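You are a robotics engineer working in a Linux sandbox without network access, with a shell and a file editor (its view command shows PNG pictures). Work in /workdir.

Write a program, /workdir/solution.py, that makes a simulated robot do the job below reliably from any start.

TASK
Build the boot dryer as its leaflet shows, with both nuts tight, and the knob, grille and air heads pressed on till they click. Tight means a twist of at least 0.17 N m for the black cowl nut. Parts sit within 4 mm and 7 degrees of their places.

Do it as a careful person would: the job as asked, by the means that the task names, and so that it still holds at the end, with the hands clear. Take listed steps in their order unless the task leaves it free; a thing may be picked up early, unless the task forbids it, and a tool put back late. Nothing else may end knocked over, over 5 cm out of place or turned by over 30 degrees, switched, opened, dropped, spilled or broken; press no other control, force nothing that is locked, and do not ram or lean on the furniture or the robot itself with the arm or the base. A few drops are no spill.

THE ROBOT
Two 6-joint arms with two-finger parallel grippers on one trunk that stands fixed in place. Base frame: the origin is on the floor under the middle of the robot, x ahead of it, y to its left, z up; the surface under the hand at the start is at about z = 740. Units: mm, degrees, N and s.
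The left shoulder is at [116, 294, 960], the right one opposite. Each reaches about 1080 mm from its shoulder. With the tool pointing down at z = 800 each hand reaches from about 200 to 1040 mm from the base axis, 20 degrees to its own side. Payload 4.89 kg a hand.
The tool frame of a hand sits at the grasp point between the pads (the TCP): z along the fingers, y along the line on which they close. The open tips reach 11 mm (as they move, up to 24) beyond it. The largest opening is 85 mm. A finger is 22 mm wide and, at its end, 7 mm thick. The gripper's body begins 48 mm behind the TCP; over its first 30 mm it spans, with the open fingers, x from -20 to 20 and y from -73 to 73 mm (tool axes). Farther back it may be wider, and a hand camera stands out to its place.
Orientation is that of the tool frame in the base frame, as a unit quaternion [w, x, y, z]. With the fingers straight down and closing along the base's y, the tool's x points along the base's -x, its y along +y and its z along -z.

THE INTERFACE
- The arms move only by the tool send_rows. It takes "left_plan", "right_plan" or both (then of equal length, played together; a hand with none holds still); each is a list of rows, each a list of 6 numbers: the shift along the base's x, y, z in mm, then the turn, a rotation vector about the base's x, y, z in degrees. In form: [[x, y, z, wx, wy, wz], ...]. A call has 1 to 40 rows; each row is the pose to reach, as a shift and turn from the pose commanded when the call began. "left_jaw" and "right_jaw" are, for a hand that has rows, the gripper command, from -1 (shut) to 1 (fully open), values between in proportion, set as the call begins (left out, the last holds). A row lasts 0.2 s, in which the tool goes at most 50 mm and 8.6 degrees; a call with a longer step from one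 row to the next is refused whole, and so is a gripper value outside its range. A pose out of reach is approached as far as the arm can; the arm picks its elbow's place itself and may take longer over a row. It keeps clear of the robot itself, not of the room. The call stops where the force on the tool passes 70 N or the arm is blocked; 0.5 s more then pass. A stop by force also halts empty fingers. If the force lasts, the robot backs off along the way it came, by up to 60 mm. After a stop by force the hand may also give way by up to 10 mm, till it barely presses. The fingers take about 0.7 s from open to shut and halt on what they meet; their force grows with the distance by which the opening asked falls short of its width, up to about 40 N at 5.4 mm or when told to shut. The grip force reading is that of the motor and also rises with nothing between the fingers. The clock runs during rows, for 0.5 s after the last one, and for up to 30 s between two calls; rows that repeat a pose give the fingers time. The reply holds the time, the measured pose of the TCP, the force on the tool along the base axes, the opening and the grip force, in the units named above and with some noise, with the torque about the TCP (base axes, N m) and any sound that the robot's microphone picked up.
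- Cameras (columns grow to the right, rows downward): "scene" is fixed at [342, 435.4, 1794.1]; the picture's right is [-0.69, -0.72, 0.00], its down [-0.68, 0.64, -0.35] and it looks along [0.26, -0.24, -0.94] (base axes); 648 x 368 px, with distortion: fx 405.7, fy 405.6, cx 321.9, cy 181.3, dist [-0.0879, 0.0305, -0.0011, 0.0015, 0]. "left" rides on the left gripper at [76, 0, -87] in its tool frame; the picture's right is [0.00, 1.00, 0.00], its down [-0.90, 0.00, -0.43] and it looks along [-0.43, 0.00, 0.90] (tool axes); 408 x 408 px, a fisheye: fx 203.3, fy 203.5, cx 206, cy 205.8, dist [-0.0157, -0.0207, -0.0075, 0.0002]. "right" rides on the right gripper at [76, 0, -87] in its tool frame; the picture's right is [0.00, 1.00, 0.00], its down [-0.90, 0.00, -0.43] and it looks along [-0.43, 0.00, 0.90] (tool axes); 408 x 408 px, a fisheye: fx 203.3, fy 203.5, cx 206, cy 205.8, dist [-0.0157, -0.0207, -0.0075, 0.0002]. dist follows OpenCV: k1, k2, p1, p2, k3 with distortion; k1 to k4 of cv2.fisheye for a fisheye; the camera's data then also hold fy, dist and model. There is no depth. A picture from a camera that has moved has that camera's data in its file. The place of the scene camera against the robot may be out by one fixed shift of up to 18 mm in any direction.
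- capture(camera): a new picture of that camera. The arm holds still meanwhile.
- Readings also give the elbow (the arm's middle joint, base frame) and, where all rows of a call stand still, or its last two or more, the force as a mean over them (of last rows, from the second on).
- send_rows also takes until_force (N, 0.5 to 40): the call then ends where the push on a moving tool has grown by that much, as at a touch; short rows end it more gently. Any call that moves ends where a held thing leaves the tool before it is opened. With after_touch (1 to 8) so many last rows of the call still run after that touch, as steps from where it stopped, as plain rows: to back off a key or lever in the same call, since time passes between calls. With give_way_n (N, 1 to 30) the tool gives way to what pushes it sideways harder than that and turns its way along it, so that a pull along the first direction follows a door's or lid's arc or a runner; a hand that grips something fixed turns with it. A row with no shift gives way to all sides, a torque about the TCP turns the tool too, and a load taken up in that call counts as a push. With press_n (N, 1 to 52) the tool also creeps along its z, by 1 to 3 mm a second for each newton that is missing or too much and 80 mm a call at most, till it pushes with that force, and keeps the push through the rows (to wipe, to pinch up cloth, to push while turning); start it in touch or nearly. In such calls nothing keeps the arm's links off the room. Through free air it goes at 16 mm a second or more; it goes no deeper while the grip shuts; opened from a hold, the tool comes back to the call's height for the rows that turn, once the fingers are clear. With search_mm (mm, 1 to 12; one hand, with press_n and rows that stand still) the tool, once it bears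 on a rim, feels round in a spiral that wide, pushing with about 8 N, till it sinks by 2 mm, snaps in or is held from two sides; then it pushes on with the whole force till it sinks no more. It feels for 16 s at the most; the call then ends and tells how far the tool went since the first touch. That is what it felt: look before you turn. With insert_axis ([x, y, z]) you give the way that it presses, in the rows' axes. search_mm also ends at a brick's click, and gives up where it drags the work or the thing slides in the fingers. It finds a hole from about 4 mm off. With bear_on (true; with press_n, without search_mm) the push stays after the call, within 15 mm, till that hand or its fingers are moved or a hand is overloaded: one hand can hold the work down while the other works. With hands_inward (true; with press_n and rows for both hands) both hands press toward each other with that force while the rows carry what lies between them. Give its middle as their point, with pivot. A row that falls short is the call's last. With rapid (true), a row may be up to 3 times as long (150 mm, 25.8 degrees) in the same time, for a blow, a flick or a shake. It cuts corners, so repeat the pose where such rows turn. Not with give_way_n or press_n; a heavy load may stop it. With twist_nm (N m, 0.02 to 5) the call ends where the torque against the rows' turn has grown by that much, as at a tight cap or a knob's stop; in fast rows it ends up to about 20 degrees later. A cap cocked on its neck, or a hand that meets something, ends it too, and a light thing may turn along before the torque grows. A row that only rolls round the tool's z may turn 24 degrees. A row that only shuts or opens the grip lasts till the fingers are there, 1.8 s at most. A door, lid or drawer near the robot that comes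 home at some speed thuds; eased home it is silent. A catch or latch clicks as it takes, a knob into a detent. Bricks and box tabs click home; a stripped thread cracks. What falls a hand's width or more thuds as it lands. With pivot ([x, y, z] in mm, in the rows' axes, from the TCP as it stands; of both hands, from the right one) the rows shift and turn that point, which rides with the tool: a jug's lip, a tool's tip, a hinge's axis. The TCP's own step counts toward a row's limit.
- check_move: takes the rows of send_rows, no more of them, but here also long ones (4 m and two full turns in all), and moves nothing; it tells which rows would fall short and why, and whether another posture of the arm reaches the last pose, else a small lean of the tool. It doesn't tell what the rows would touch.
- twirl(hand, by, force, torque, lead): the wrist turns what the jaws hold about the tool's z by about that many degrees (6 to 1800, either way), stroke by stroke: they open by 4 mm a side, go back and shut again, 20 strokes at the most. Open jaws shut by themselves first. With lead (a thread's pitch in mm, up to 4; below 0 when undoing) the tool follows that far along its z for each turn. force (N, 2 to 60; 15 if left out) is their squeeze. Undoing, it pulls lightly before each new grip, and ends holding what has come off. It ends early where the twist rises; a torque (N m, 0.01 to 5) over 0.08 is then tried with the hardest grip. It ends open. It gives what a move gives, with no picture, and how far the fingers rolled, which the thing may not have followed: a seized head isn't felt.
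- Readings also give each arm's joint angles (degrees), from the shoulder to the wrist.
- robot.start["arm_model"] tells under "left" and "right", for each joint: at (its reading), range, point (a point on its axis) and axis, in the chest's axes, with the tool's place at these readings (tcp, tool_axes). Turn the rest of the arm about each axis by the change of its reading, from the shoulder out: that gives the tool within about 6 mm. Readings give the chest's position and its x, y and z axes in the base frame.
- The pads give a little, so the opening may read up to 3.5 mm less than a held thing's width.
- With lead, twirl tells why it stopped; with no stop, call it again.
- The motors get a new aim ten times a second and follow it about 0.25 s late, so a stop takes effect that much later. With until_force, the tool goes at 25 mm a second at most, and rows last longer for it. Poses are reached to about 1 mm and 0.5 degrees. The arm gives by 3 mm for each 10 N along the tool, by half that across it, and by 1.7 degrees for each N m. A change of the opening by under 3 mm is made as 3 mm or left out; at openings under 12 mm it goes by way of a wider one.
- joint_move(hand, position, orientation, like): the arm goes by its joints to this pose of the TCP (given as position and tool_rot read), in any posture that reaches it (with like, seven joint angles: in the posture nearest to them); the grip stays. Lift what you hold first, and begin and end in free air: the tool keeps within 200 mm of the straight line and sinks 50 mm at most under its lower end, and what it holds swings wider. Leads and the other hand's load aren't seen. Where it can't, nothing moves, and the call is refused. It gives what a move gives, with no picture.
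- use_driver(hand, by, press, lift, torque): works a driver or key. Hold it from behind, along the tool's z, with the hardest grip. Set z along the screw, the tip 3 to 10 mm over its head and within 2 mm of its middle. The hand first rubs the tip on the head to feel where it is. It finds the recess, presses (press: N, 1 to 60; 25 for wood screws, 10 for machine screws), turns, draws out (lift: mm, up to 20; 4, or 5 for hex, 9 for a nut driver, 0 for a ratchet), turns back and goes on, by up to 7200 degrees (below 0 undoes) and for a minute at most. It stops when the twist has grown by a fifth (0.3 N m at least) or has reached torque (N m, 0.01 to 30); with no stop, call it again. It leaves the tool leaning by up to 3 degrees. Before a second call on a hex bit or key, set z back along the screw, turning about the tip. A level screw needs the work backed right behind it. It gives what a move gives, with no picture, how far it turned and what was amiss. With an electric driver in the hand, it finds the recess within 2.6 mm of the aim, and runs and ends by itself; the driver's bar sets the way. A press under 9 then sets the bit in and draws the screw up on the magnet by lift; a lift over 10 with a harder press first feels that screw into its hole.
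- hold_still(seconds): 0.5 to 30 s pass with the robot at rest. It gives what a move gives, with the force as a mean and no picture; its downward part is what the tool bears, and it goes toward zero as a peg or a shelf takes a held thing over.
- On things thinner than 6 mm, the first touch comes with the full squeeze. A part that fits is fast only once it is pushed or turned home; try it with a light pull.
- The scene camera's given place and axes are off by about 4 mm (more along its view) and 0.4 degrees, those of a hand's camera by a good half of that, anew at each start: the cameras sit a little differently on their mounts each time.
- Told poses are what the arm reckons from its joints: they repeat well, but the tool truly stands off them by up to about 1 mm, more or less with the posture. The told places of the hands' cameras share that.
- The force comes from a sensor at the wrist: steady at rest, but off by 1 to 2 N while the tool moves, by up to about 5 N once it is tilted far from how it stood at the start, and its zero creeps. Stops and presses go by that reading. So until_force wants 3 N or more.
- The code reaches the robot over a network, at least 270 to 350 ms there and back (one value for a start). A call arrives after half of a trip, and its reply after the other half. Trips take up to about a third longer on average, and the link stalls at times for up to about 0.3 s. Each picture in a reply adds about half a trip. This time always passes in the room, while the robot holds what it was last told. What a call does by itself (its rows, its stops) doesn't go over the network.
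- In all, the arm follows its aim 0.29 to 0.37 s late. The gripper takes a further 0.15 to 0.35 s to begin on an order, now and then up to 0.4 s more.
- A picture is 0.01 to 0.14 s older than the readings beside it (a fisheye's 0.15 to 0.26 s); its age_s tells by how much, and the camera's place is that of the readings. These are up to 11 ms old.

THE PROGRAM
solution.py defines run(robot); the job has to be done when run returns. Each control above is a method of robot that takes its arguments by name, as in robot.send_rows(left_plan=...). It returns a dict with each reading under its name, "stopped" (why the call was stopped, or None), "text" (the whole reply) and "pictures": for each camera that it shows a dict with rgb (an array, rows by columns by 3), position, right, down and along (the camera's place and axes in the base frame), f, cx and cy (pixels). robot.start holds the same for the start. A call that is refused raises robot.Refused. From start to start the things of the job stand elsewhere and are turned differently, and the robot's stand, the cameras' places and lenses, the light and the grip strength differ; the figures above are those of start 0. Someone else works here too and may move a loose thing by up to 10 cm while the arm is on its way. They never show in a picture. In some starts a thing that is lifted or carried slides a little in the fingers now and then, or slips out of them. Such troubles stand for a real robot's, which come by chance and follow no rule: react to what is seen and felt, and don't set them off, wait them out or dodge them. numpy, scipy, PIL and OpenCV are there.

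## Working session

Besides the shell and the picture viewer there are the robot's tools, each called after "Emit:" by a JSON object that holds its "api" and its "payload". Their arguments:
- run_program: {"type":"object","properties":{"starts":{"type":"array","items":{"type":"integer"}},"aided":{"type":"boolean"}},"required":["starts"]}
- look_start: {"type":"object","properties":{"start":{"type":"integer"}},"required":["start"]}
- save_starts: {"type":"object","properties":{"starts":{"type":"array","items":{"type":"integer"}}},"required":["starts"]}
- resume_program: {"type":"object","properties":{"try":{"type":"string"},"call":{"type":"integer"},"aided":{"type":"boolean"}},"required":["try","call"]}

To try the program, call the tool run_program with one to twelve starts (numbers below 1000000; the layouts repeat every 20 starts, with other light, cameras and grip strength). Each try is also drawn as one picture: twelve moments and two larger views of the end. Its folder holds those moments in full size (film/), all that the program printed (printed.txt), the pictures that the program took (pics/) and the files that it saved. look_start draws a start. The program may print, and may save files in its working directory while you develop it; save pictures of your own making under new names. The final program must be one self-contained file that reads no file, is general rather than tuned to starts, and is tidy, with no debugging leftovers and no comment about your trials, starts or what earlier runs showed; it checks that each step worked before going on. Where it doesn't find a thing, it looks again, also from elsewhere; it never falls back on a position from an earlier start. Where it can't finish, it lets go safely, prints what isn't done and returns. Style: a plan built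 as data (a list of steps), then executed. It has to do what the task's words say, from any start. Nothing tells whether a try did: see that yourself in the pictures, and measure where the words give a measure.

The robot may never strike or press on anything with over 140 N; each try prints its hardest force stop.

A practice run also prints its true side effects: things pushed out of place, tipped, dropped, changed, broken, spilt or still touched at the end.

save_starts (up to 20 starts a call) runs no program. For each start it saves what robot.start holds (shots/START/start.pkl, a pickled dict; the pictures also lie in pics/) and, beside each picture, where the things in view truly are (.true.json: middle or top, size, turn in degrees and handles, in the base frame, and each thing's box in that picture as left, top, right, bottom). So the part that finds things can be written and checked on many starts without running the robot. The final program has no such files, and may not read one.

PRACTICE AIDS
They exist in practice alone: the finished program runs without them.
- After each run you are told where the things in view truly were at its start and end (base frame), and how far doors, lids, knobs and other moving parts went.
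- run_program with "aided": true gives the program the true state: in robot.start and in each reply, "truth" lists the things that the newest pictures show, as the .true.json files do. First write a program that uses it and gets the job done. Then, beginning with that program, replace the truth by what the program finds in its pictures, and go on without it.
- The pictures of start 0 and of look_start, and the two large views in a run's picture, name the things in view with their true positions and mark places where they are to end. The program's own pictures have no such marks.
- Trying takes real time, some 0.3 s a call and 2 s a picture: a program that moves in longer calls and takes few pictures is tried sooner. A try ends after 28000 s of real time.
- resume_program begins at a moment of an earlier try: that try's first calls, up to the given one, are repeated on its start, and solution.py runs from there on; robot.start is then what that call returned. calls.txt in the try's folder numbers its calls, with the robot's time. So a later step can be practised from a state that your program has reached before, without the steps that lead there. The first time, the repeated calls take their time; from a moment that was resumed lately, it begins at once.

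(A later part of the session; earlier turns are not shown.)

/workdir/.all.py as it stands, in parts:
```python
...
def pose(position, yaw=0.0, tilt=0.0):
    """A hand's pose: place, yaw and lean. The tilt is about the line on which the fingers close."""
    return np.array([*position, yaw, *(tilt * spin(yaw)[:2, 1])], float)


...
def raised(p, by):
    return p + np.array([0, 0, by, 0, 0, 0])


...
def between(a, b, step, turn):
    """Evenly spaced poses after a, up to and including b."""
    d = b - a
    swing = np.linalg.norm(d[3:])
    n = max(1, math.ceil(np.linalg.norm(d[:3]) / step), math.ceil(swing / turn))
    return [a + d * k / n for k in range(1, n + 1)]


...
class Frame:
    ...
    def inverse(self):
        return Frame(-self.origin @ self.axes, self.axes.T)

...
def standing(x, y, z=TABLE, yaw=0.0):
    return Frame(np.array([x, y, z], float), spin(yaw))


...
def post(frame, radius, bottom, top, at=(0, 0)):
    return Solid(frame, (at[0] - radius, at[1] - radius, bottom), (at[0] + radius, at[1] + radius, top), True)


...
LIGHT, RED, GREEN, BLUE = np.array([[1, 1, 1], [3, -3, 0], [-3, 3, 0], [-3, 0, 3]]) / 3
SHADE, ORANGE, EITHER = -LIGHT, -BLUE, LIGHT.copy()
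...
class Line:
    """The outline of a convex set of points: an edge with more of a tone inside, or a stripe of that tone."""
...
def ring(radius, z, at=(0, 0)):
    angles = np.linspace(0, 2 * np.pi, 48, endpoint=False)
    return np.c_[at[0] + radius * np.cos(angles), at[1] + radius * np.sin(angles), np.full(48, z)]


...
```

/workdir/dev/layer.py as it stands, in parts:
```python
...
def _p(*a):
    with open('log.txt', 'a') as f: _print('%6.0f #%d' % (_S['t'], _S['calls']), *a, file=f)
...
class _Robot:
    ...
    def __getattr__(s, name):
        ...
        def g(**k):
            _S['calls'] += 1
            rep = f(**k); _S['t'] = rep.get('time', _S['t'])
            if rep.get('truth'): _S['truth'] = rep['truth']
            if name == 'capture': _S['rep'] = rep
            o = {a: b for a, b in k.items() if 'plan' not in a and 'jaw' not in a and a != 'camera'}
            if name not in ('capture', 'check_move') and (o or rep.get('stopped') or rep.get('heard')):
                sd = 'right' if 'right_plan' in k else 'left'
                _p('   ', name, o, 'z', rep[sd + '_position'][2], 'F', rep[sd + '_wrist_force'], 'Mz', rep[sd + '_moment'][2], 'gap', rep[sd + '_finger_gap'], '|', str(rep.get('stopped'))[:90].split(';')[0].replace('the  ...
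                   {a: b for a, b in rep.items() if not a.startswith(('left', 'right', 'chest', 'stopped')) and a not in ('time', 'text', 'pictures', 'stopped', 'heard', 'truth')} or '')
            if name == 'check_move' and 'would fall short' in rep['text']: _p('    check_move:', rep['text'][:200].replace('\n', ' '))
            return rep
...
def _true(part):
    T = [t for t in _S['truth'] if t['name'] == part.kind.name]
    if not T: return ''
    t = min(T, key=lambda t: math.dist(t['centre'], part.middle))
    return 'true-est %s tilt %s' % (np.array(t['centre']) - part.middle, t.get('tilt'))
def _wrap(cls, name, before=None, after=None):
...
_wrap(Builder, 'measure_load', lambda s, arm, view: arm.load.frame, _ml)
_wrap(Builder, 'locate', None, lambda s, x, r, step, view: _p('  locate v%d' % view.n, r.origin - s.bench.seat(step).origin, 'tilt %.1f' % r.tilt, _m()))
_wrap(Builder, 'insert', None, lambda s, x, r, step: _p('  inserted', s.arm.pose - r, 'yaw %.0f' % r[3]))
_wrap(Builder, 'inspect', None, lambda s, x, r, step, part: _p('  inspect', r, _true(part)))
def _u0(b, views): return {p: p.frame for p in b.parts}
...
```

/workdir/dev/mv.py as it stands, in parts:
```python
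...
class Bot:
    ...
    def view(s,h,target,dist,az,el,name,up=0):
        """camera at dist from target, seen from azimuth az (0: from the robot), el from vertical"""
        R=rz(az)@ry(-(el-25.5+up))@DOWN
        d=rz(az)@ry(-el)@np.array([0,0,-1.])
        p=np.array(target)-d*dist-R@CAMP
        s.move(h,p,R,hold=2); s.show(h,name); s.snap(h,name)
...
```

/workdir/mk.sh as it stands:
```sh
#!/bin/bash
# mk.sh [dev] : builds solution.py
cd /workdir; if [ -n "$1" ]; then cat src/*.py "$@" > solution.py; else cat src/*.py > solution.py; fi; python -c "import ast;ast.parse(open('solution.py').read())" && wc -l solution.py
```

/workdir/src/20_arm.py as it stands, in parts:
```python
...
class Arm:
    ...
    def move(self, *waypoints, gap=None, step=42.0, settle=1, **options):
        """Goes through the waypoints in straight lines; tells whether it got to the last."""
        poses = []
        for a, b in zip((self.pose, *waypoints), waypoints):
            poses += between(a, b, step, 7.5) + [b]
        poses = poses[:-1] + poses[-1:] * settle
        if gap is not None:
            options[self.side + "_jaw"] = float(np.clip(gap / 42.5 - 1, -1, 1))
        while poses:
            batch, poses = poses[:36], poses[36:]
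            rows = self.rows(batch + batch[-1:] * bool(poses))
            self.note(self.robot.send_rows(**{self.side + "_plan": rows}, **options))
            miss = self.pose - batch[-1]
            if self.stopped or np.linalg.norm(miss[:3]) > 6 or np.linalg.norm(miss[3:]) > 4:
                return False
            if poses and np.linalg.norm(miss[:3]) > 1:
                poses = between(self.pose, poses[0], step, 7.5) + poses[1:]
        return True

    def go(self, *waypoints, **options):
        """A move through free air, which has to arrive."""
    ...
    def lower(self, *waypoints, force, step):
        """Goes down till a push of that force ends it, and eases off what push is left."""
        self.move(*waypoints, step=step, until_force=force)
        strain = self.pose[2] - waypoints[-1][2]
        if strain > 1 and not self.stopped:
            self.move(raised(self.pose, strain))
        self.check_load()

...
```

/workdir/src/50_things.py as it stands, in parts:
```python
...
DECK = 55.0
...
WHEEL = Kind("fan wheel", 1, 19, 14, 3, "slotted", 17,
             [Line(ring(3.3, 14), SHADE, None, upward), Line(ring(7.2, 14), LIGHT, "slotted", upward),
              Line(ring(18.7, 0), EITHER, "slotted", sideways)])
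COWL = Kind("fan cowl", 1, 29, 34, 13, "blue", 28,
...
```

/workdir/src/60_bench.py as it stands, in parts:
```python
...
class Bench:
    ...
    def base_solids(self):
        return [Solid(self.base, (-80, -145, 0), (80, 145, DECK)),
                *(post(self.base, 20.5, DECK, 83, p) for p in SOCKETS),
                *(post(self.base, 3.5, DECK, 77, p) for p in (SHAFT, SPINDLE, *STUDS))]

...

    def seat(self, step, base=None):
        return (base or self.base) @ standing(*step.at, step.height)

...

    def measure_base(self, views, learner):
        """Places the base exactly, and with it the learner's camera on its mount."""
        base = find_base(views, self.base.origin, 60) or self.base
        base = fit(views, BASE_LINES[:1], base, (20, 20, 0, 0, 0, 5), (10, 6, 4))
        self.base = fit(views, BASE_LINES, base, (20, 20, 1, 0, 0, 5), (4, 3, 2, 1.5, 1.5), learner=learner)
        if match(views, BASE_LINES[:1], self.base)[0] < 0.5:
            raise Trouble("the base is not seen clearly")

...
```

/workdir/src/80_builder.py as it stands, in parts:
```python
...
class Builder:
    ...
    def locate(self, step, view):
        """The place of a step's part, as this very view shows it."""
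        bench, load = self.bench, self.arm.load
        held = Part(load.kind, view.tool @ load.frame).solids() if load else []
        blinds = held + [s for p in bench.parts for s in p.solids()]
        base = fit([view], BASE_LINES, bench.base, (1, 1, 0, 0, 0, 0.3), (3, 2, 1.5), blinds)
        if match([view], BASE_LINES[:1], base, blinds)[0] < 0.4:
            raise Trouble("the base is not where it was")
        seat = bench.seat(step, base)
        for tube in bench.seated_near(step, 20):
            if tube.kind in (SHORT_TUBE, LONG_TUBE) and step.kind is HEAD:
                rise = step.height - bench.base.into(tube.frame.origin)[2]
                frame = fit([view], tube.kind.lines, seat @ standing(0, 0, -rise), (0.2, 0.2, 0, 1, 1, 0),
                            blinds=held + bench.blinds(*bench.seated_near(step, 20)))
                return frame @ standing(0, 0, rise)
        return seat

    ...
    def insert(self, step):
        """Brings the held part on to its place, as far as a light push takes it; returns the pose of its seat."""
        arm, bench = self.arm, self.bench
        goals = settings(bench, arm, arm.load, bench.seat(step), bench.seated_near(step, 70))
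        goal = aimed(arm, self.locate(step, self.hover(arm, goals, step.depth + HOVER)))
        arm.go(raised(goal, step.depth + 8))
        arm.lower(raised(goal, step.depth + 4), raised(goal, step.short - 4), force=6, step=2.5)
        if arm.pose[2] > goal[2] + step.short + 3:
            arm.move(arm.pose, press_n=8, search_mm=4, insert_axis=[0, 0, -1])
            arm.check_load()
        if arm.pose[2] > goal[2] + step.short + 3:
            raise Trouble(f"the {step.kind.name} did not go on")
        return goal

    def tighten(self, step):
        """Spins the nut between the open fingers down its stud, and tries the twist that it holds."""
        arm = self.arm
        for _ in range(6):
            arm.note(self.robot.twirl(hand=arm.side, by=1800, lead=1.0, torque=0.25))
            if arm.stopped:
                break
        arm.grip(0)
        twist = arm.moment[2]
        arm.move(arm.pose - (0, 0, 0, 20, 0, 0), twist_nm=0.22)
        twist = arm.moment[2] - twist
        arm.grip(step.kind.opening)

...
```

View /workdir/pics/m.png

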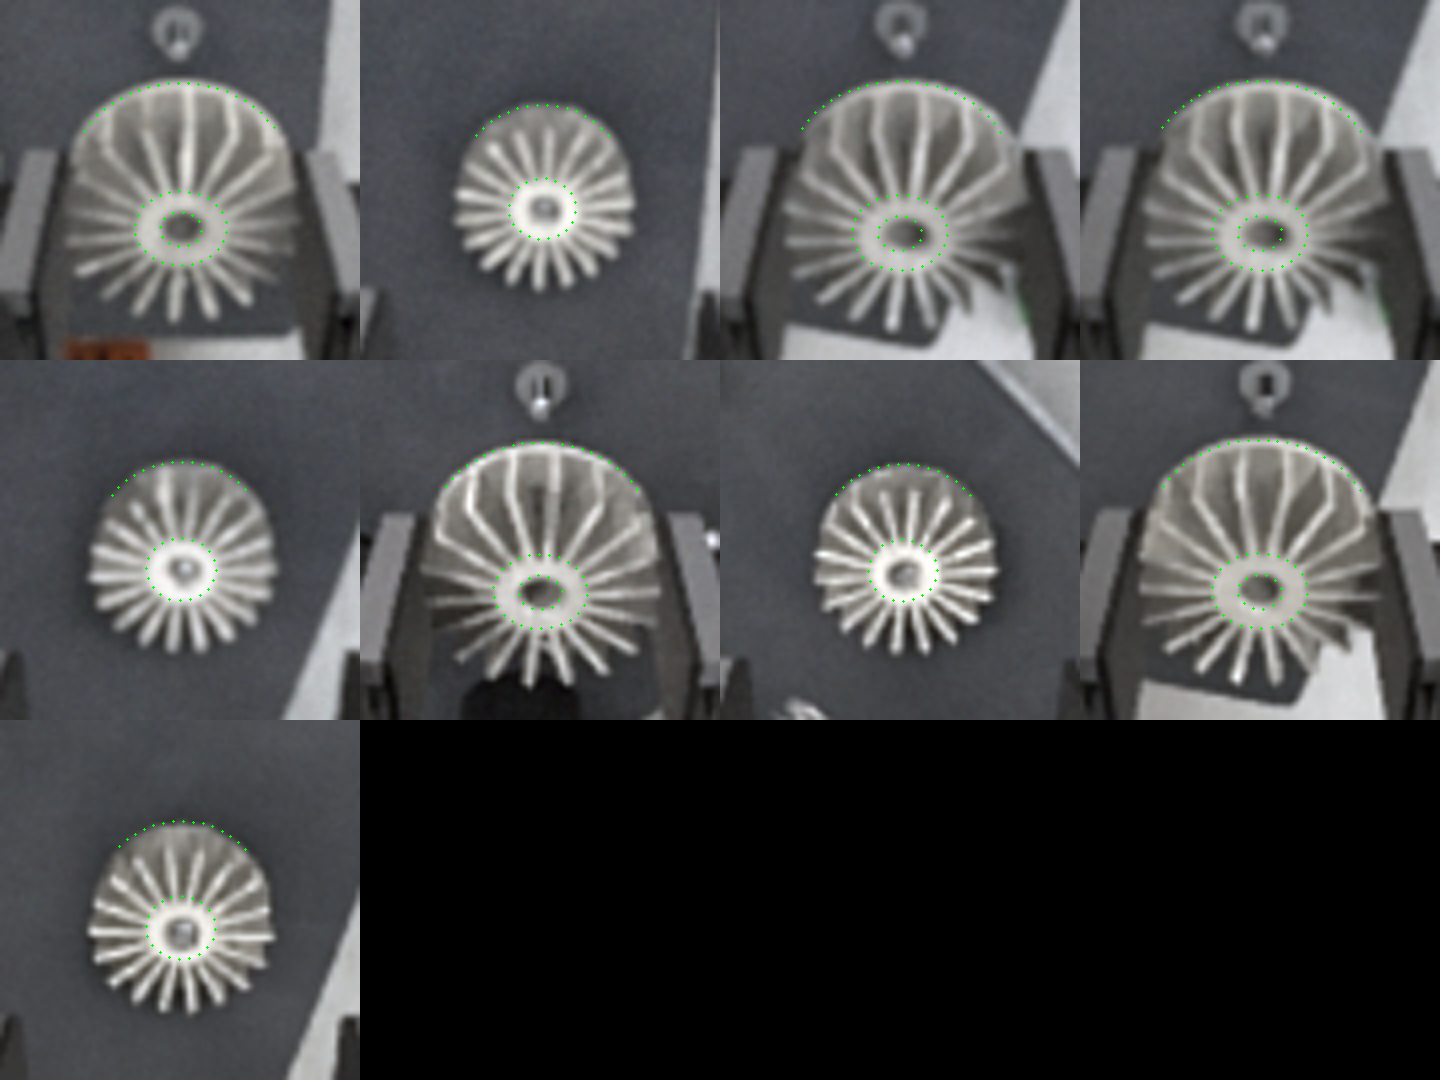

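```bash
cd /workdir; grep -A3 "STEP 0" runs/013_start0/log.txt >/dev/null; sed -n '8,16p' runs/013_start0/log.txt | cut -c1-170; grep search_mm runs/013_start*/log.txt | cut -c1-420
python - <<'EOF'
p='src/50_things.py'; s=open(p).read()
s=s.replace('''Line(ring(7.2, 14), LIGHT, "slotted", upward),
              Line(ring(18.7, 0), EITHER, "slotted", sideways)])''','''Line(ring(7.2, 14), LIGHT, None, upward),
              Line(ring(18.7, 0), EITHER, None, sideways)])''')
open(p,'w').write(s)
p='src/60_bench.py'; s=open(p).read()
s=s.replace("post(self.base, 3.5, DECK, 77, p)","post(self.base, 2.8, DECK, 77, p)")
s=s.replace('''    def measure_base(self''','''    def move_base(self, base):
        for part in self.parts:
            if part.seated:
                part.frame = base @ self.base.inverse() @ part.frame
        self.base = base

    def measure_base(self''')
s=s.replace('''    def seat(self, step, base=None):
        return (base or self.base) @ standing(*step.at, step.height)''','''    def seat(self, step):
        return self.base @ standing(*step.at, step.height)''')
open(p,'w').write(s)
p='src/80_builder.py'; s=open(p).read()
s=s.replace("        seat = bench.seat(step, base)\n","        bench.move_base(base)\n        seat = bench.seat(step)\n")
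s=s.replace('''        arm.go(raised(goal, step.depth + 8))
        arm.lower(raised(goal, step.depth + 4), raised(goal, step.short - 4), force=6, step=2.5)
''','''        arm.go(raised(goal, step.depth + 12))
        arm.go(raised(goal, step.depth + 5), step=3)
        arm.lower(raised(goal, step.depth + 3), raised(goal, step.short - 4), force=6, step=2.5)
        if arm.pose[2] > goal[2] + step.short + 3:
            arm.lower(raised(goal, step.short - 5), force=12, step=1.5)
''')
s=s.replace("""        twist = arm.moment[2]
        arm.move(arm.pose - (0, 0, 0, 20, 0, 0), twist_nm=0.22)
        twist = arm.moment[2] - twist
""","""        twist = arm.moment[2]
        arm.move(*(arm.pose - (0, 0, 0, turn, 0, 0) for turn in range(1, 16)), twist_nm=0.2)
        twist -= arm.moment[2]
""")
open(p,'w').write(s)
p='src/20_arm.py'; s=open(p).read()
s=s.replace('''            poses += between(a, b, step, 7.5) + [b]
        poses = poses[:-1] + poses[-1:] * settle
''','''            poses += between(a, b, step, 7.5) + [b] * (math.dist(a, b) > 20)
        poses += poses[-1:] * (settle - (math.dist(a, b) > 20))
''')
open(p,'w').write(s)
p='dev/layer.py'; s=open(p).read()
s=s.replace("""_wrap(Builder, 'locate', None, lambda s, x, r, step, view: _p('  locate v%d' % view.n, r.origin - s.bench.seat(step).origin,""","""_wrap(Builder, 'locate', lambda s, step, view: s.bench.seat(step), lambda s, x, r, step, view: _p('  locate v%d' % view.n, r.origin - x.origin,""")
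s=s.replace("_p('  inspect', r, _true(part))","_p('  inspect %.1f' % r, _true(part))")
s=s.replace("""    return 'true-est %s tilt %s' % (np.array(t['centre']) - part.middle, t.get('tilt'))""","""    return 'true %s t%s' % (np.array(t['centre']) - part.middle, t.get('tilt'))""")
s=s.replace("""                _p('   ', name, o, 'z',""","""                _p('   ', name.replace('send_rows', ''), ' '.join('%s=%s' % (a[:7], b) for a, b in o.items()), 'z',""")
s+='''_wrap(Arm, 'lower', lambda s, *w, **k: s.pose - w[-1], lambda s, x, r, *w, **k: _p('    lower err', x[:2], '->', (s.pose - w[-1])[:3]))
'''
open(p,'w').write(s)
EOF
cd dev; export OMP_NUM_THREADS=1; (python t21.py 0 1 2 3 4 5 6 7 8 9 >a.txt & python t21.py 10 11 12 13 14 15 16 17 18 19 > b.txt; wait); cat a.txt b.txt | sed -E 's/clutter \[.*\] / /' | cut -c1-100; cd ..; ./mk.sh dev/layer.py
```

```text
    65 #40   inserted [ 0.4 -0.1  8.9 -0.   0.   0. ] yaw 90
    69 #41     send_rows {'until_force': 28} z 824.5 F [-4.4, 2.9, 15.7] Mz 0.01 gap 27.7 | None | None 
    74 #45   locate v12 [ 0.2 -0.3  0. ] tilt 0.0 m 0.87/0.40
    74 #45   inspect 2.3217636129671746 true-est [0.3 0.4 1.2] tilt 0
    82 #47     send_rows {'until_force': 36} z 838.0 F [-6.4, 3.8, 30.2] Mz 0.03 gap 0.0 | None | snap 
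    87 #51   locate v13 [ 0.2 -0.7  0. ] tilt 0.0 m 0.86/0.40
    87 #51   inspect 1.0131938289591744 true-est [0.3 0.4 0.2] tilt 0
    87 #51 STEP 1 fan wheel
    99 #58     send_rows {'until_force': 5} z 765.3 F [0.2, 0.0, 0.1] Mz 0.0 gap 50.2 | None | None 
runs/013_start0/log.txt:   118 #65     send_rows {'press_n': 8, 'search_mm': 4, 'insert_axis': [0, 0, -1]} z 822.5 F [0.6, 0.0, 1.1] Mz 0.0 gap 36.9 | stopped in row 2 (left hand): it sank and bears again, or is held from two sides | None {'the left tool went since the first touch': [-1.0, -0.3, 0.0]}
runs/013_start2/log.txt:   164 #98     send_rows {'press_n': 8, 'search_mm': 4, 'insert_axis': [0, 0, -1]} z 833.2 F [0.2, 0.2, 1.6] Mz -0.02 gap 24.5 | stopped in row 2 (left hand): it sank and bears again, or is held from two sides | None {'the left tool went since the first touch': [-0.4, -1.0, -7.8]}
runs/013_start2/log.txt:   558 #143     send_rows {'press_n': 8, 'search_mm': 4, 'insert_axis': [0, 0, -1]} z 851.4 F [0.2, 0.5, 1.7] Mz -0.02 gap 40.3 | stopped in row 2 (left hand): it sank and bears again, or is held from two sides | None {'the left tool went since the first touch': [-0.1, -0.3, -5.7]}
runs/013_start2/log.txt:   720 #226     send_rows {'press_n': 8, 'search_mm': 4, 'insert_axis': [0, 0, -1]} z 847.7 F [-2.6, 0.5, 5.9] Mz -0.06 gap 20.2 | None | None {'the left tool went since the first touch': [-0.4, 3.8, -3.1]}
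runs/013_start2/log.txt:   964 #356     send_rows {'press_n': 8, 'search_mm': 4, 'insert_axis': [0, 0, -1]} z 962.8 F [0.1, -0.5, 0.7] Mz -0.01 gap 38.9 | stopped in row 2 (left hand): it sank and bears again, or is held from two sides | None {'the left tool went since the first touch': [0.9, -0.1, -6.8]}
runs/013_start3/log.txt:   100 #59     send_rows {'press_n': 8, 'search_mm': 4, 'insert_axis': [0, 0, -1]} z 822.1 F [0.3, 0.0, 1.1] Mz 0.01 gap 37.3 | stopped in row 2 (left hand): it sank and bears again, or is held from two sides | None {'the left tool went since the first touch': [-0.1, 0.3, -12.9]}
0 True 19 edges -292 420 440 err 1.8 [(0.79, 'fan grille'), (0.81, 'heat knob')]  1.5 4.0 0.7
1 True 19 edges -292 424 440 err 1.8 [(0.65, 'cowl nut'), (0.72, 'fan grille')]  1.3 4.0 0.7
2 True 19 edges -292 428 440 err 1.7 [(0.8, 'dust filter'), (0.8, 'fan wheel')]  1.3 2.8 0.7
3 True 19 edges -292 420 440 err 1.2 [(0.83, 'fan grille'), (0.88, 'cedar cartridge')]  1.4 2.8 0.7
4 True 19 edges -292 424 440 err 2.0 [(0.64, 'fan grille'), (0.72, 'cowl nut')]  1.4 4.4 0.8
5 True 19 edges -292 420 440 err 1.8 [(0.72, 'dust filter'), (0.75, 'cowl nut')]  1.4 3.0 0.6
6 True 19 edges -292 424 440 err 2.5 [(0.81, 'cowl nut'), (0.86, 'dust filter')]  1.4 2.9 0.7
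7 True 19 edges -292 416 440 err 2.6 [(0.8, 'cowl nut'), (0.85, 'dust filter')]  1.4 2.8 0.6
8 True 19 edges -292 420 440 err 1.7 [(0.72, 'dust filter'), (0.83, 'cowl nut')]  1.4 2.7 0.7
9 True 19 edges -292 420 440 err 1.5 [(0.75, 'cowl nut'), (0.84, 'fan grille')]  1.4 2.8 0.7
10 True 19 edges -292 420 440 err 2.6 [(0.75, 'dust filter'), (0.85, 'cedar cartridge')]  1.4 2.8 0.
11 True 19 edges -292 424 440 err 1.9 [(0.76, 'cowl nut'), (0.8, 'fan grille')]  1.3 2.7 0.7
12 True 19 edges -292 420 440 err 1.7 [(0.81, 'cowl nut'), (0.86, 'fan grille')]  1.3 2.5 0.7
13 True 19 edges -292 424 440 err 1.2 [(0.81, 'cowl nut'), (0.81, 'fan grille')]  1.3 2.8 0.7
14 True 19 edges -292 420 440 err 2.8 [(0.8, 'cowl nut'), (0.83, 'fan wheel')]  1.5 2.7 0.7
15 True 19 edges -292 420 440 err 1.2 [(0.77, 'cowl nut'), (0.82, 'cedar cartridge')]  1.5 2.8 0.7
16 True 19 edges -292 420 440 err 3.4 [(0.84, 'fan cowl'), (0.84, 'short air tube')]  1.3 2.6 0.7
17 True 19 edges -292 420 440 err 2.0 [(0.87, 'short air tube'), (0.89, 'cowl nut')]  1.4 2.8 0.7
18 True 19 edges -292 440 440 err 1.6 [(0.75, 'fan grille'), (0.81, 'cowl nut')]  1.4 4.2 0.7
19 True 19 edges -292 424 440 err 1.1 [(0.8, 'cowl nut'), (0.87, 'fan cowl')]  1.4 2.9 0.7
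1439 solution.py
```

Emit:
{"api": "run_program", "payload": {"starts": [1,4,5,6,7,8,9,10], "aided": true}}

```text
start 1: the program ran to its end; ended at 413 s after 151 calls; force stops 0; side effects: cowl nut is still touched; picture: runs/014_start1/film.png
truly, at the start (base frame, mm): fan wheel middle [455.0, 28.0, 747.0], turned -11.0 degrees; fan cowl middle [524.0, 84.0, 757.0], turned -91.0 degrees; dust filter middle [539.0, 295.0, 748.0], turned -68.0 degrees; cedar cartridge middle [880.0, 426.0, 761.0], turned -121.0 degrees; long air tube middle [722.0, 467.0, 810.0], turned 29.0 degrees; cedar cartridge middle [776.0, -119.0, 761.0], turned 78.0 degrees; long air tube middle [686.0, -81.0, 810.0], turned -170.0 degrees; cedar cartridge middle [566.0, 410.0, 761.0], turned 50.0 degrees; short air tube middle [723.0, 354.0, 785.0], turned -18.0 degrees; cedar cartridge middle [835.0, -90.0, 761.0], turned -147.0 degrees; short air tube middle [640.0, -154.0, 785.0], turned 55.0 degrees; fan grille middle [544.0, -91.0, 749.0], turned -149.0 degrees; heat knob middle [457.0, 107.0, 749.0], turned -170.0 degrees; black cowl nut middle [470.0, 475.0, 747.0], turned 140.0 degrees; black cowl nut middle [579.0, -195.0, 747.0], turned 128.0 degrees; air head middle [507.0, 413.0, 762.0], turned -55.0 degrees
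truly, at the end (base frame, mm): fan wheel middle [633.0, 186.0, 804.0], turned -11.0 degrees; fan cowl middle [633.0, 186.0, 812.0], turned -90.0 degrees; dust filter middle [539.0, 295.0, 748.0], turned -68.0 degrees; cedar cartridge middle [880.0, 426.0, 761.0], turned -121.0 degrees; long air tube middle [722.0, 467.0, 810.0], turned 29.0 degrees; cedar cartridge middle [776.0, -119.0, 761.0], turned 78.0 degrees; long air tube middle [686.0, -81.0, 810.0], turned -170.0 degrees; cedar cartridge middle [566.0, 410.0, 761.0], turned 50.0 degrees; short air tube middle [723.0, 354.0, 785.0], turned -18.0 degrees; cedar cartridge middle [835.0, -90.0, 761.0], turned -147.0 degrees; short air tube middle [640.0, -154.0, 785.0], turned 55.0 degrees; fan grille middle [544.0, -91.0, 749.0], turned -149.0 degrees; heat knob middle [633.0, 39.0, 806.0], turned -173.0 degrees; black cowl nut middle [635.0, 119.0, 882.0], turned 136.0 degrees; black cowl nut middle [633.0, 120.0, 808.0], turned 103.0 degrees; air head middle [507.0, 413.0, 762.0], turned -55.0 degrees
323 trouble: the cowl nut is not seen on its place
392 trouble: the cowl nut did not go on
412 trouble: the cowl nut did not go on

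start 4: the program ran to its end; ended at 388 s after 135 calls; force stops 0; side effects: cowl nut is still touched; picture: runs/014_start4/film.png
truly, at the start (base frame, mm): fan wheel middle [486.0, 11.0, 747.0], turned -169.0 degrees; fan cowl middle [392.0, 231.0, 757.0], turned 89.0 degrees; dust filter middle [639.0, 528.0, 748.0], turned -155.0 degrees; cedar cartridge middle [487.0, 232.0, 761.0], turned -132.0 degrees; long air tube middle [696.0, 393.0, 810.0], turned 151.0 degrees; cedar cartridge middle [739.0, -23.0, 761.0], turned 110.0 degrees; long air tube middle [500.0, -125.0, 810.0], turned -88.0 degrees; cedar cartridge middle [463.0, 303.0, 761.0], turned -35.0 degrees; short air tube middle [494.0, 531.0, 785.0], turned -164.0 degrees; cedar cartridge middle [552.0, -108.0, 761.0], turned 74.0 degrees; short air tube middle [444.0, -86.0, 785.0], turned 32.0 degrees; fan grille middle [671.0, -135.0, 749.0], turned -105.0 degrees; heat knob middle [414.0, 26.0, 749.0], turned 135.0 degrees; black cowl nut middle [608.0, 425.0, 747.0], turned -62.0 degrees; black cowl nut middle [694.0, -56.0, 747.0], turned -73.0 degrees; air head middle [555.0, 374.0, 762.0], turned 91.0 degrees
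truly, at the end (base frame, mm): fan wheel middle [584.0, 185.0, 804.0], turned -169.0 degrees; fan cowl middle [584.0, 184.0, 812.0], turned 90.0 degrees; dust filter middle [639.0, 528.0, 748.0], turned -155.0 degrees; cedar cartridge middle [487.0, 232.0, 761.0], turned -132.0 degrees; long air tube middle [696.0, 393.0, 810.0], turned 151.0 degrees; cedar cartridge middle [739.0, -23.0, 761.0], turned 110.0 degrees; long air tube middle [500.0, -125.0, 810.0], turned -88.0 degrees; cedar cartridge middle [463.0, 303.0, 761.0], turned -35.0 degrees; short air tube middle [494.0, 531.0, 785.0], turned -164.0 degrees; cedar cartridge middle [552.0, -108.0, 761.0], turned 74.0 degrees; short air tube middle [444.0, -86.0, 785.0], turned 32.0 degrees; fan grille middle [671.0, -135.0, 749.0], turned -105.0 degrees; heat knob middle [584.0, 38.0, 806.0], turned 135.0 degrees; black cowl nut middle [585.0, 119.0, 882.0], turned -63.0 degrees; black cowl nut middle [584.0, 119.0, 808.0], turned -101.0 degrees; air head middle [555.0, 374.0, 762.0], turned 91.0 degrees
326 trouble: the cowl nut is not seen on its place
367 trouble: the cowl nut did not go on
386 trouble: the cowl nut did not go on

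start 5: the program ran to its end; ended at 578 s after 163 calls; force stops 0; side effects: none; picture: runs/014_start5/film.png
truly, at the start (base frame, mm): fan wheel middle [320.0, -5.0, 747.0], turned 161.0 degrees; fan cowl middle [293.0, 162.0, 757.0], turned -60.0 degrees; dust filter middle [393.0, 31.0, 748.0], turned 49.0 degrees; cedar cartridge middle [395.0, 156.0, 761.0], turned 111.0 degrees; long air tube middle [621.0, 328.0, 810.0], turned 103.0 degrees; cedar cartridge middle [401.0, -49.0, 761.0], turned 16.0 degrees; long air tube middle [673.0, -202.0, 810.0], turned 77.0 degrees; cedar cartridge middle [510.0, 407.0, 761.0], turned -160.0 degrees; short air tube middle [415.0, 455.0, 785.0], turned -115.0 degrees; cedar cartridge middle [391.0, 110.0, 761.0], turned 133.0 degrees; short air tube middle [440.0, -182.0, 785.0], turned 144.0 degrees; fan grille middle [330.0, -109.0, 749.0], turned -94.0 degrees; heat knob middle [402.0, 377.0, 749.0], turned 179.0 degrees; black cowl nut middle [519.0, 448.0, 747.0], turned -91.0 degrees; black cowl nut middle [531.0, -114.0, 747.0], turned 148.0 degrees; air head middle [654.0, 433.0, 762.0], turned 60.0 degrees
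truly, at the end (base frame, mm): fan wheel middle [483.0, 185.0, 804.0], turned 162.0 degrees; fan cowl middle [484.0, 185.0, 812.0], turned -90.0 degrees; dust filter middle [393.0, 31.0, 748.0], turned 49.0 degrees; cedar cartridge middle [395.0, 156.0, 761.0], turned 111.0 degrees; long air tube middle [621.0, 328.0, 810.0], turned 103.0 degrees; cedar cartridge middle [401.0, -49.0, 761.0], turned 16.0 degrees; long air tube middle [673.0, -202.0, 810.0], turned 77.0 degrees; cedar cartridge middle [510.0, 407.0, 761.0], turned -160.0 degrees; short air tube middle [415.0, 455.0, 785.0], turned -115.0 degrees; cedar cartridge middle [391.0, 110.0, 761.0], turned 133.0 degrees; short air tube middle [440.0, -182.0, 785.0], turned 144.0 degrees; fan grille middle [330.0, -109.0, 749.0], turned -94.0 degrees; heat knob middle [483.0, 38.0, 806.0], turned 179.0 degrees; black cowl nut middle [483.0, 251.0, 808.0], turned -117.0 degrees; black cowl nut middle [483.0, 119.0, 808.0], turned 120.0 degrees; air head middle [654.0, 433.0, 762.0], turned 60.0 degrees
552 trouble: the cowl nut is not seen on its place
566 trouble: no cowl nut is in sight
573 trouble: no cowl nut is in sight

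start 6: the program ran to its end; ended at 598 s after 172 calls; force stops 0; side effects: none; picture: runs/014_start6/film.png
truly, at the start (base frame, mm): fan wheel middle [476.0, 212.0, 747.0], turned -149.0 degrees; fan cowl middle [478.0, 344.0, 757.0], turned 94.0 degrees; dust filter middle [474.0, 110.0, 748.0], turned -99.0 degrees; cedar cartridge middle [706.0, 531.0, 761.0], turned 1.0 degrees; long air tube middle [617.0, 390.0, 810.0], turned 62.0 degrees; cedar cartridge middle [543.0, -163.0, 761.0], turned -123.0 degrees; long air tube middle [596.0, -118.0, 810.0], turned 112.0 degrees; cedar cartridge middle [764.0, 390.0, 761.0], turned 156.0 degrees; short air tube middle [720.0, 392.0, 785.0], turned 93.0 degrees; cedar cartridge middle [799.0, 117.0, 761.0], turned 169.0 degrees; short air tube middle [891.0, -34.0, 785.0], turned 137.0 degrees; fan grille middle [537.0, -19.0, 749.0], turned -50.0 degrees; heat knob middle [560.0, 421.0, 749.0], turned -88.0 degrees; black cowl nut middle [802.0, 508.0, 747.0], turned 89.0 degrees; black cowl nut middle [460.0, -39.0, 747.0], turned -27.0 degrees; air head middle [682.0, 454.0, 762.0], turned 51.0 degrees
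truly, at the end (base frame, mm): fan wheel middle [633.0, 236.0, 804.0], turned -149.0 degrees; fan cowl middle [633.0, 235.0, 812.0], turned 90.0 degrees; dust filter middle [474.0, 110.0, 748.0], turned -99.0 degrees; cedar cartridge middle [706.0, 531.0, 761.0], turned 1.0 degrees; long air tube middle [617.0, 390.0, 810.0], turned 62.0 degrees; cedar cartridge middle [543.0, -163.0, 761.0], turned -123.0 degrees; long air tube middle [596.0, -118.0, 810.0], turned 112.0 degrees; cedar cartridge middle [764.0, 390.0, 761.0], turned 156.0 degrees; short air tube middle [720.0, 392.0, 785.0], turned 93.0 degrees; cedar cartridge middle [799.0, 117.0, 761.0], turned 169.0 degrees; short air tube middle [891.0, -34.0, 785.0], turned 137.0 degrees; fan grille middle [537.0, -19.0, 749.0], turned -50.0 degrees; heat knob middle [633.0, 88.0, 806.0], turned -85.0 degrees; black cowl nut middle [633.0, 301.0, 808.0], turned 64.0 degrees; black cowl nut middle [633.0, 169.0, 808.0], turned -50.0 degrees; air head middle [682.0, 454.0, 762.0], turned 51.0 degrees
571 trouble: the cowl nut is not seen on its place
585 trouble: no cowl nut is in sight
592 trouble: no cowl nut is in sight

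start 7: the program ran to its end; ended at 385 s after 135 calls; force stops 0; side effects: cowl nut is still touched; picture: runs/014_start7/film.png
truly, at the start (base frame, mm): fan wheel middle [573.0, -56.0, 747.0], turned -159.0 degrees; fan cowl middle [381.0, 187.0, 757.0], turned -97.0 degrees; dust filter middle [300.0, 139.0, 748.0], turned -110.0 degrees; cedar cartridge middle [418.0, 423.0, 761.0], turned 134.0 degrees; long air tube middle [647.0, 503.0, 810.0], turned -172.0 degrees; cedar cartridge middle [480.0, -211.0, 761.0], turned -132.0 degrees; long air tube middle [312.0, -208.0, 810.0], turned 103.0 degrees; cedar cartridge middle [568.0, 518.0, 761.0], turned 42.0 degrees; short air tube middle [546.0, 347.0, 785.0], turned -112.0 degrees; cedar cartridge middle [303.0, -110.0, 761.0], turned 156.0 degrees; short air tube middle [396.0, -67.0, 785.0], turned 113.0 degrees; fan grille middle [310.0, -13.0, 749.0], turned 43.0 degrees; heat knob middle [404.0, 334.0, 749.0], turned 41.0 degrees; black cowl nut middle [460.0, 339.0, 747.0], turned -104.0 degrees; black cowl nut middle [407.0, -143.0, 747.0], turned 96.0 degrees; air head middle [571.0, 464.0, 762.0], turned -90.0 degrees
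truly, at the end (base frame, mm): fan wheel middle [483.0, 185.0, 804.0], turned -160.0 degrees; fan cowl middle [484.0, 186.0, 812.0], turned -91.0 degrees; dust filter middle [300.0, 139.0, 748.0], turned -110.0 degrees; long air tube middle [647.0, 503.0, 810.0], turned -172.0 degrees; cedar cartridge middle [480.0, -211.0, 761.0], turned -132.0 degrees; long air tube middle [312.0, -208.0, 810.0], turned 103.0 degrees; short air tube middle [546.0, 347.0, 785.0], turned -112.0 degrees; cedar cartridge middle [303.0, -110.0, 761.0], turned 156.0 degrees; short air tube middle [396.0, -67.0, 785.0], turned 113.0 degrees; fan grille middle [310.0, -13.0, 749.0], turned 43.0 degrees; heat knob middle [482.0, 39.0, 806.0], turned 42.0 degrees; black cowl nut middle [484.0, 118.0, 882.0], turned -104.0 degrees; black cowl nut middle [483.0, 120.0, 808.0], turned 73.0 degrees; air head middle [571.0, 464.0, 762.0], turned -90.0 degrees; air head middle [512.0, -130.0, 762.0], turned 111.0 degrees; air head middle [582.0, -125.0, 762.0], turned -27.0 degrees
322 trouble: the cowl nut is not seen on its place
364 trouble: the cowl nut did not go on
383 trouble: the cowl nut did not go on

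start 8: the program ran to its end; ended at 415 s after 154 calls; force stops 0; side effects: cowl nut is still touched; picture: runs/014_start8/film.png
truly, at the start (base frame, mm): fan wheel middle [396.0, -170.0, 747.0], turned 79.0 degrees; fan cowl middle [467.0, 163.0, 757.0], turned -96.0 degrees; dust filter middle [494.0, 9.0, 748.0], turned -19.0 degrees; cedar cartridge middle [420.0, 470.0, 761.0], turned 174.0 degrees; long air tube middle [757.0, 463.0, 810.0], turned 3.0 degrees; cedar cartridge middle [741.0, 75.0, 761.0], turned -1.0 degrees; long air tube middle [509.0, -74.0, 810.0], turned 34.0 degrees; cedar cartridge middle [455.0, 308.0, 761.0], turned 100.0 degrees; short air tube middle [708.0, 349.0, 785.0], turned -120.0 degrees; cedar cartridge middle [562.0, -183.0, 761.0], turned -97.0 degrees; short air tube middle [728.0, -126.0, 785.0], turned 52.0 degrees; fan grille middle [416.0, 17.0, 749.0], turned 168.0 degrees; heat knob middle [525.0, 328.0, 749.0], turned 107.0 degrees; black cowl nut middle [652.0, 461.0, 747.0], turned -97.0 degrees; black cowl nut middle [503.0, -137.0, 747.0], turned -143.0 degrees; air head middle [481.0, 529.0, 762.0], turned -99.0 degrees
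truly, at the end (base frame, mm): fan wheel middle [583.0, 186.0, 804.0], turned 78.0 degrees; fan cowl middle [584.0, 186.0, 812.0], turned -90.0 degrees; dust filter middle [494.0, 9.0, 748.0], turned -19.0 degrees; cedar cartridge middle [420.0, 470.0, 761.0], turned 174.0 degrees; long air tube middle [757.0, 463.0, 810.0], turned 3.0 degrees; cedar cartridge middle [741.0, 75.0, 761.0], turned -1.0 degrees; long air tube middle [509.0, -74.0, 810.0], turned 34.0 degrees; cedar cartridge middle [455.0, 308.0, 761.0], turned 100.0 degrees; short air tube middle [708.0, 349.0, 785.0], turned -120.0 degrees; cedar cartridge middle [562.0, -183.0, 761.0], turned -97.0 degrees; short air tube middle [728.0, -126.0, 785.0], turned 52.0 degrees; fan grille middle [416.0, 17.0, 749.0], turned 168.0 degrees; heat knob middle [582.0, 39.0, 806.0], turned 106.0 degrees; black cowl nut middle [584.0, 119.0, 882.0], turned -97.0 degrees; black cowl nut middle [583.0, 120.0, 808.0], turned -167.0 degrees; air head middle [481.0, 529.0, 762.0], turned -99.0 degrees
329 trouble: the cowl nut is not seen on its place
394 trouble: the cowl nut did not go on
413 trouble: the cowl nut did not go on

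start 9: the program ran to its end; ended at 422 s after 151 calls; force stops 0; side effects: cowl nut is still touched; picture: runs/014_start9/film.png
truly, at the start (base frame, mm): fan wheel middle [411.0, 383.0, 747.0], turned 130.0 degrees; fan cowl middle [361.0, 160.0, 757.0], turned 96.0 degrees; dust filter middle [389.0, 622.0, 748.0], turned 88.0 degrees; cedar cartridge middle [609.0, 490.0, 761.0], turned -7.0 degrees; long air tube middle [492.0, 452.0, 810.0], turned -96.0 degrees; cedar cartridge middle [654.0, 60.0, 761.0], turned -106.0 degrees; long air tube middle [510.0, -86.0, 810.0], turned 165.0 degrees; cedar cartridge middle [382.0, 533.0, 761.0], turned -148.0 degrees; short air tube middle [637.0, 443.0, 785.0], turned 57.0 degrees; cedar cartridge middle [656.0, -81.0, 761.0], turned -173.0 degrees; short air tube middle [725.0, -18.0, 785.0], turned 72.0 degrees; fan grille middle [425.0, 33.0, 749.0], turned -86.0 degrees; heat knob middle [687.0, 505.0, 749.0], turned -23.0 degrees; black cowl nut middle [599.0, 633.0, 747.0], turned 129.0 degrees; black cowl nut middle [364.0, -67.0, 747.0], turned 55.0 degrees; air head middle [402.0, 456.0, 762.0], turned -81.0 degrees
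truly, at the end (base frame, mm): fan wheel middle [533.0, 285.0, 804.0], turned 131.0 degrees; fan cowl middle [534.0, 286.0, 812.0], turned 90.0 degrees; dust filter middle [389.0, 622.0, 748.0], turned 88.0 degrees; cedar cartridge middle [609.0, 490.0, 761.0], turned -7.0 degrees; long air tube middle [492.0, 452.0, 810.0], turned -96.0 degrees; cedar cartridge middle [654.0, 60.0, 761.0], turned -106.0 degrees; long air tube middle [510.0, -86.0, 810.0], turned 165.0 degrees; cedar cartridge middle [382.0, 533.0, 761.0], turned -148.0 degrees; short air tube middle [637.0, 443.0, 785.0], turned 57.0 degrees; cedar cartridge middle [656.0, -81.0, 761.0], turned -173.0 degrees; short air tube middle [725.0, -18.0, 785.0], turned 72.0 degrees; fan grille middle [425.0, 33.0, 749.0], turned -86.0 degrees; heat knob middle [533.0, 138.0, 806.0], turned -23.0 degrees; black cowl nut middle [535.0, 218.0, 882.0], turned 116.0 degrees; black cowl nut middle [534.0, 219.0, 808.0], turned 23.0 degrees; air head middle [402.0, 456.0, 762.0], turned -81.0 degrees
329 trouble: the cowl nut is not seen on its place
400 trouble: the cowl nut did not go on
420 trouble: the cowl nut did not go on

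start 10: the program ran to its end; ended at 478 s after 189 calls; force stops 0; side effects: cowl nut is still touched; picture: runs/014_start10/film.png
truly, at the start (base frame, mm): fan wheel middle [613.0, -166.0, 747.0], turned -3.0 degrees; fan cowl middle [269.0, 274.0, 757.0], turned 107.0 degrees; dust filter middle [360.0, 96.0, 748.0], turned 2.0 degrees; cedar cartridge middle [410.0, 237.0, 761.0], turned -26.0 degrees; long air tube middle [506.0, 389.0, 810.0], turned -86.0 degrees; cedar cartridge middle [313.0, 53.0, 761.0], turned -78.0 degrees; long air tube middle [335.0, -140.0, 810.0], turned 136.0 degrees; cedar cartridge middle [395.0, 145.0, 761.0], turned -2.0 degrees; short air tube middle [639.0, 504.0, 785.0], turned -65.0 degrees; cedar cartridge middle [303.0, -14.0, 761.0], turned -151.0 degrees; short air tube middle [514.0, -89.0, 785.0], turned 6.0 degrees; fan grille middle [369.0, -29.0, 749.0], turned -89.0 degrees; heat knob middle [494.0, 513.0, 749.0], turned -47.0 degrees; black cowl nut middle [303.0, 504.0, 747.0], turned 167.0 degrees; black cowl nut middle [352.0, 206.0, 747.0], turned 145.0 degrees; air head middle [378.0, 393.0, 762.0], turned 163.0 degrees
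truly, at the end (base frame, mm): fan wheel middle [483.0, 186.0, 804.0], turned -19.0 degrees; fan cowl middle [483.0, 186.0, 812.0], turned 90.0 degrees; dust filter middle [360.0, 96.0, 748.0], turned 2.0 degrees; cedar cartridge middle [410.0, 237.0, 761.0], turned -26.0 degrees; long air tube middle [506.0, 389.0, 810.0], turned -86.0 degrees; cedar cartridge middle [313.0, 53.0, 761.0], turned -78.0 degrees; long air tube middle [335.0, -140.0, 810.0], turned 136.0 degrees; cedar cartridge middle [395.0, 145.0, 761.0], turned -2.0 degrees; short air tube middle [639.0, 504.0, 785.0], turned -65.0 degrees; cedar cartridge middle [303.0, -14.0, 761.0], turned -151.0 degrees; short air tube middle [514.0, -89.0, 785.0], turned 6.0 degrees; fan grille middle [369.0, -29.0, 749.0], turned -89.0 degrees; heat knob middle [483.0, 39.0, 806.0], turned -37.0 degrees; black cowl nut middle [485.0, 120.0, 882.0], turned 180.0 degrees; black cowl nut middle [483.0, 120.0, 808.0], turned 119.0 degrees; air head middle [378.0, 393.0, 762.0], turned 163.0 degrees
125 trouble: the fan wheel slipped out of the fingers
386 trouble: the cowl nut is not seen on its place
458 trouble: the cowl nut did not go on
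476 trouble: the cowl nut did not go on
```

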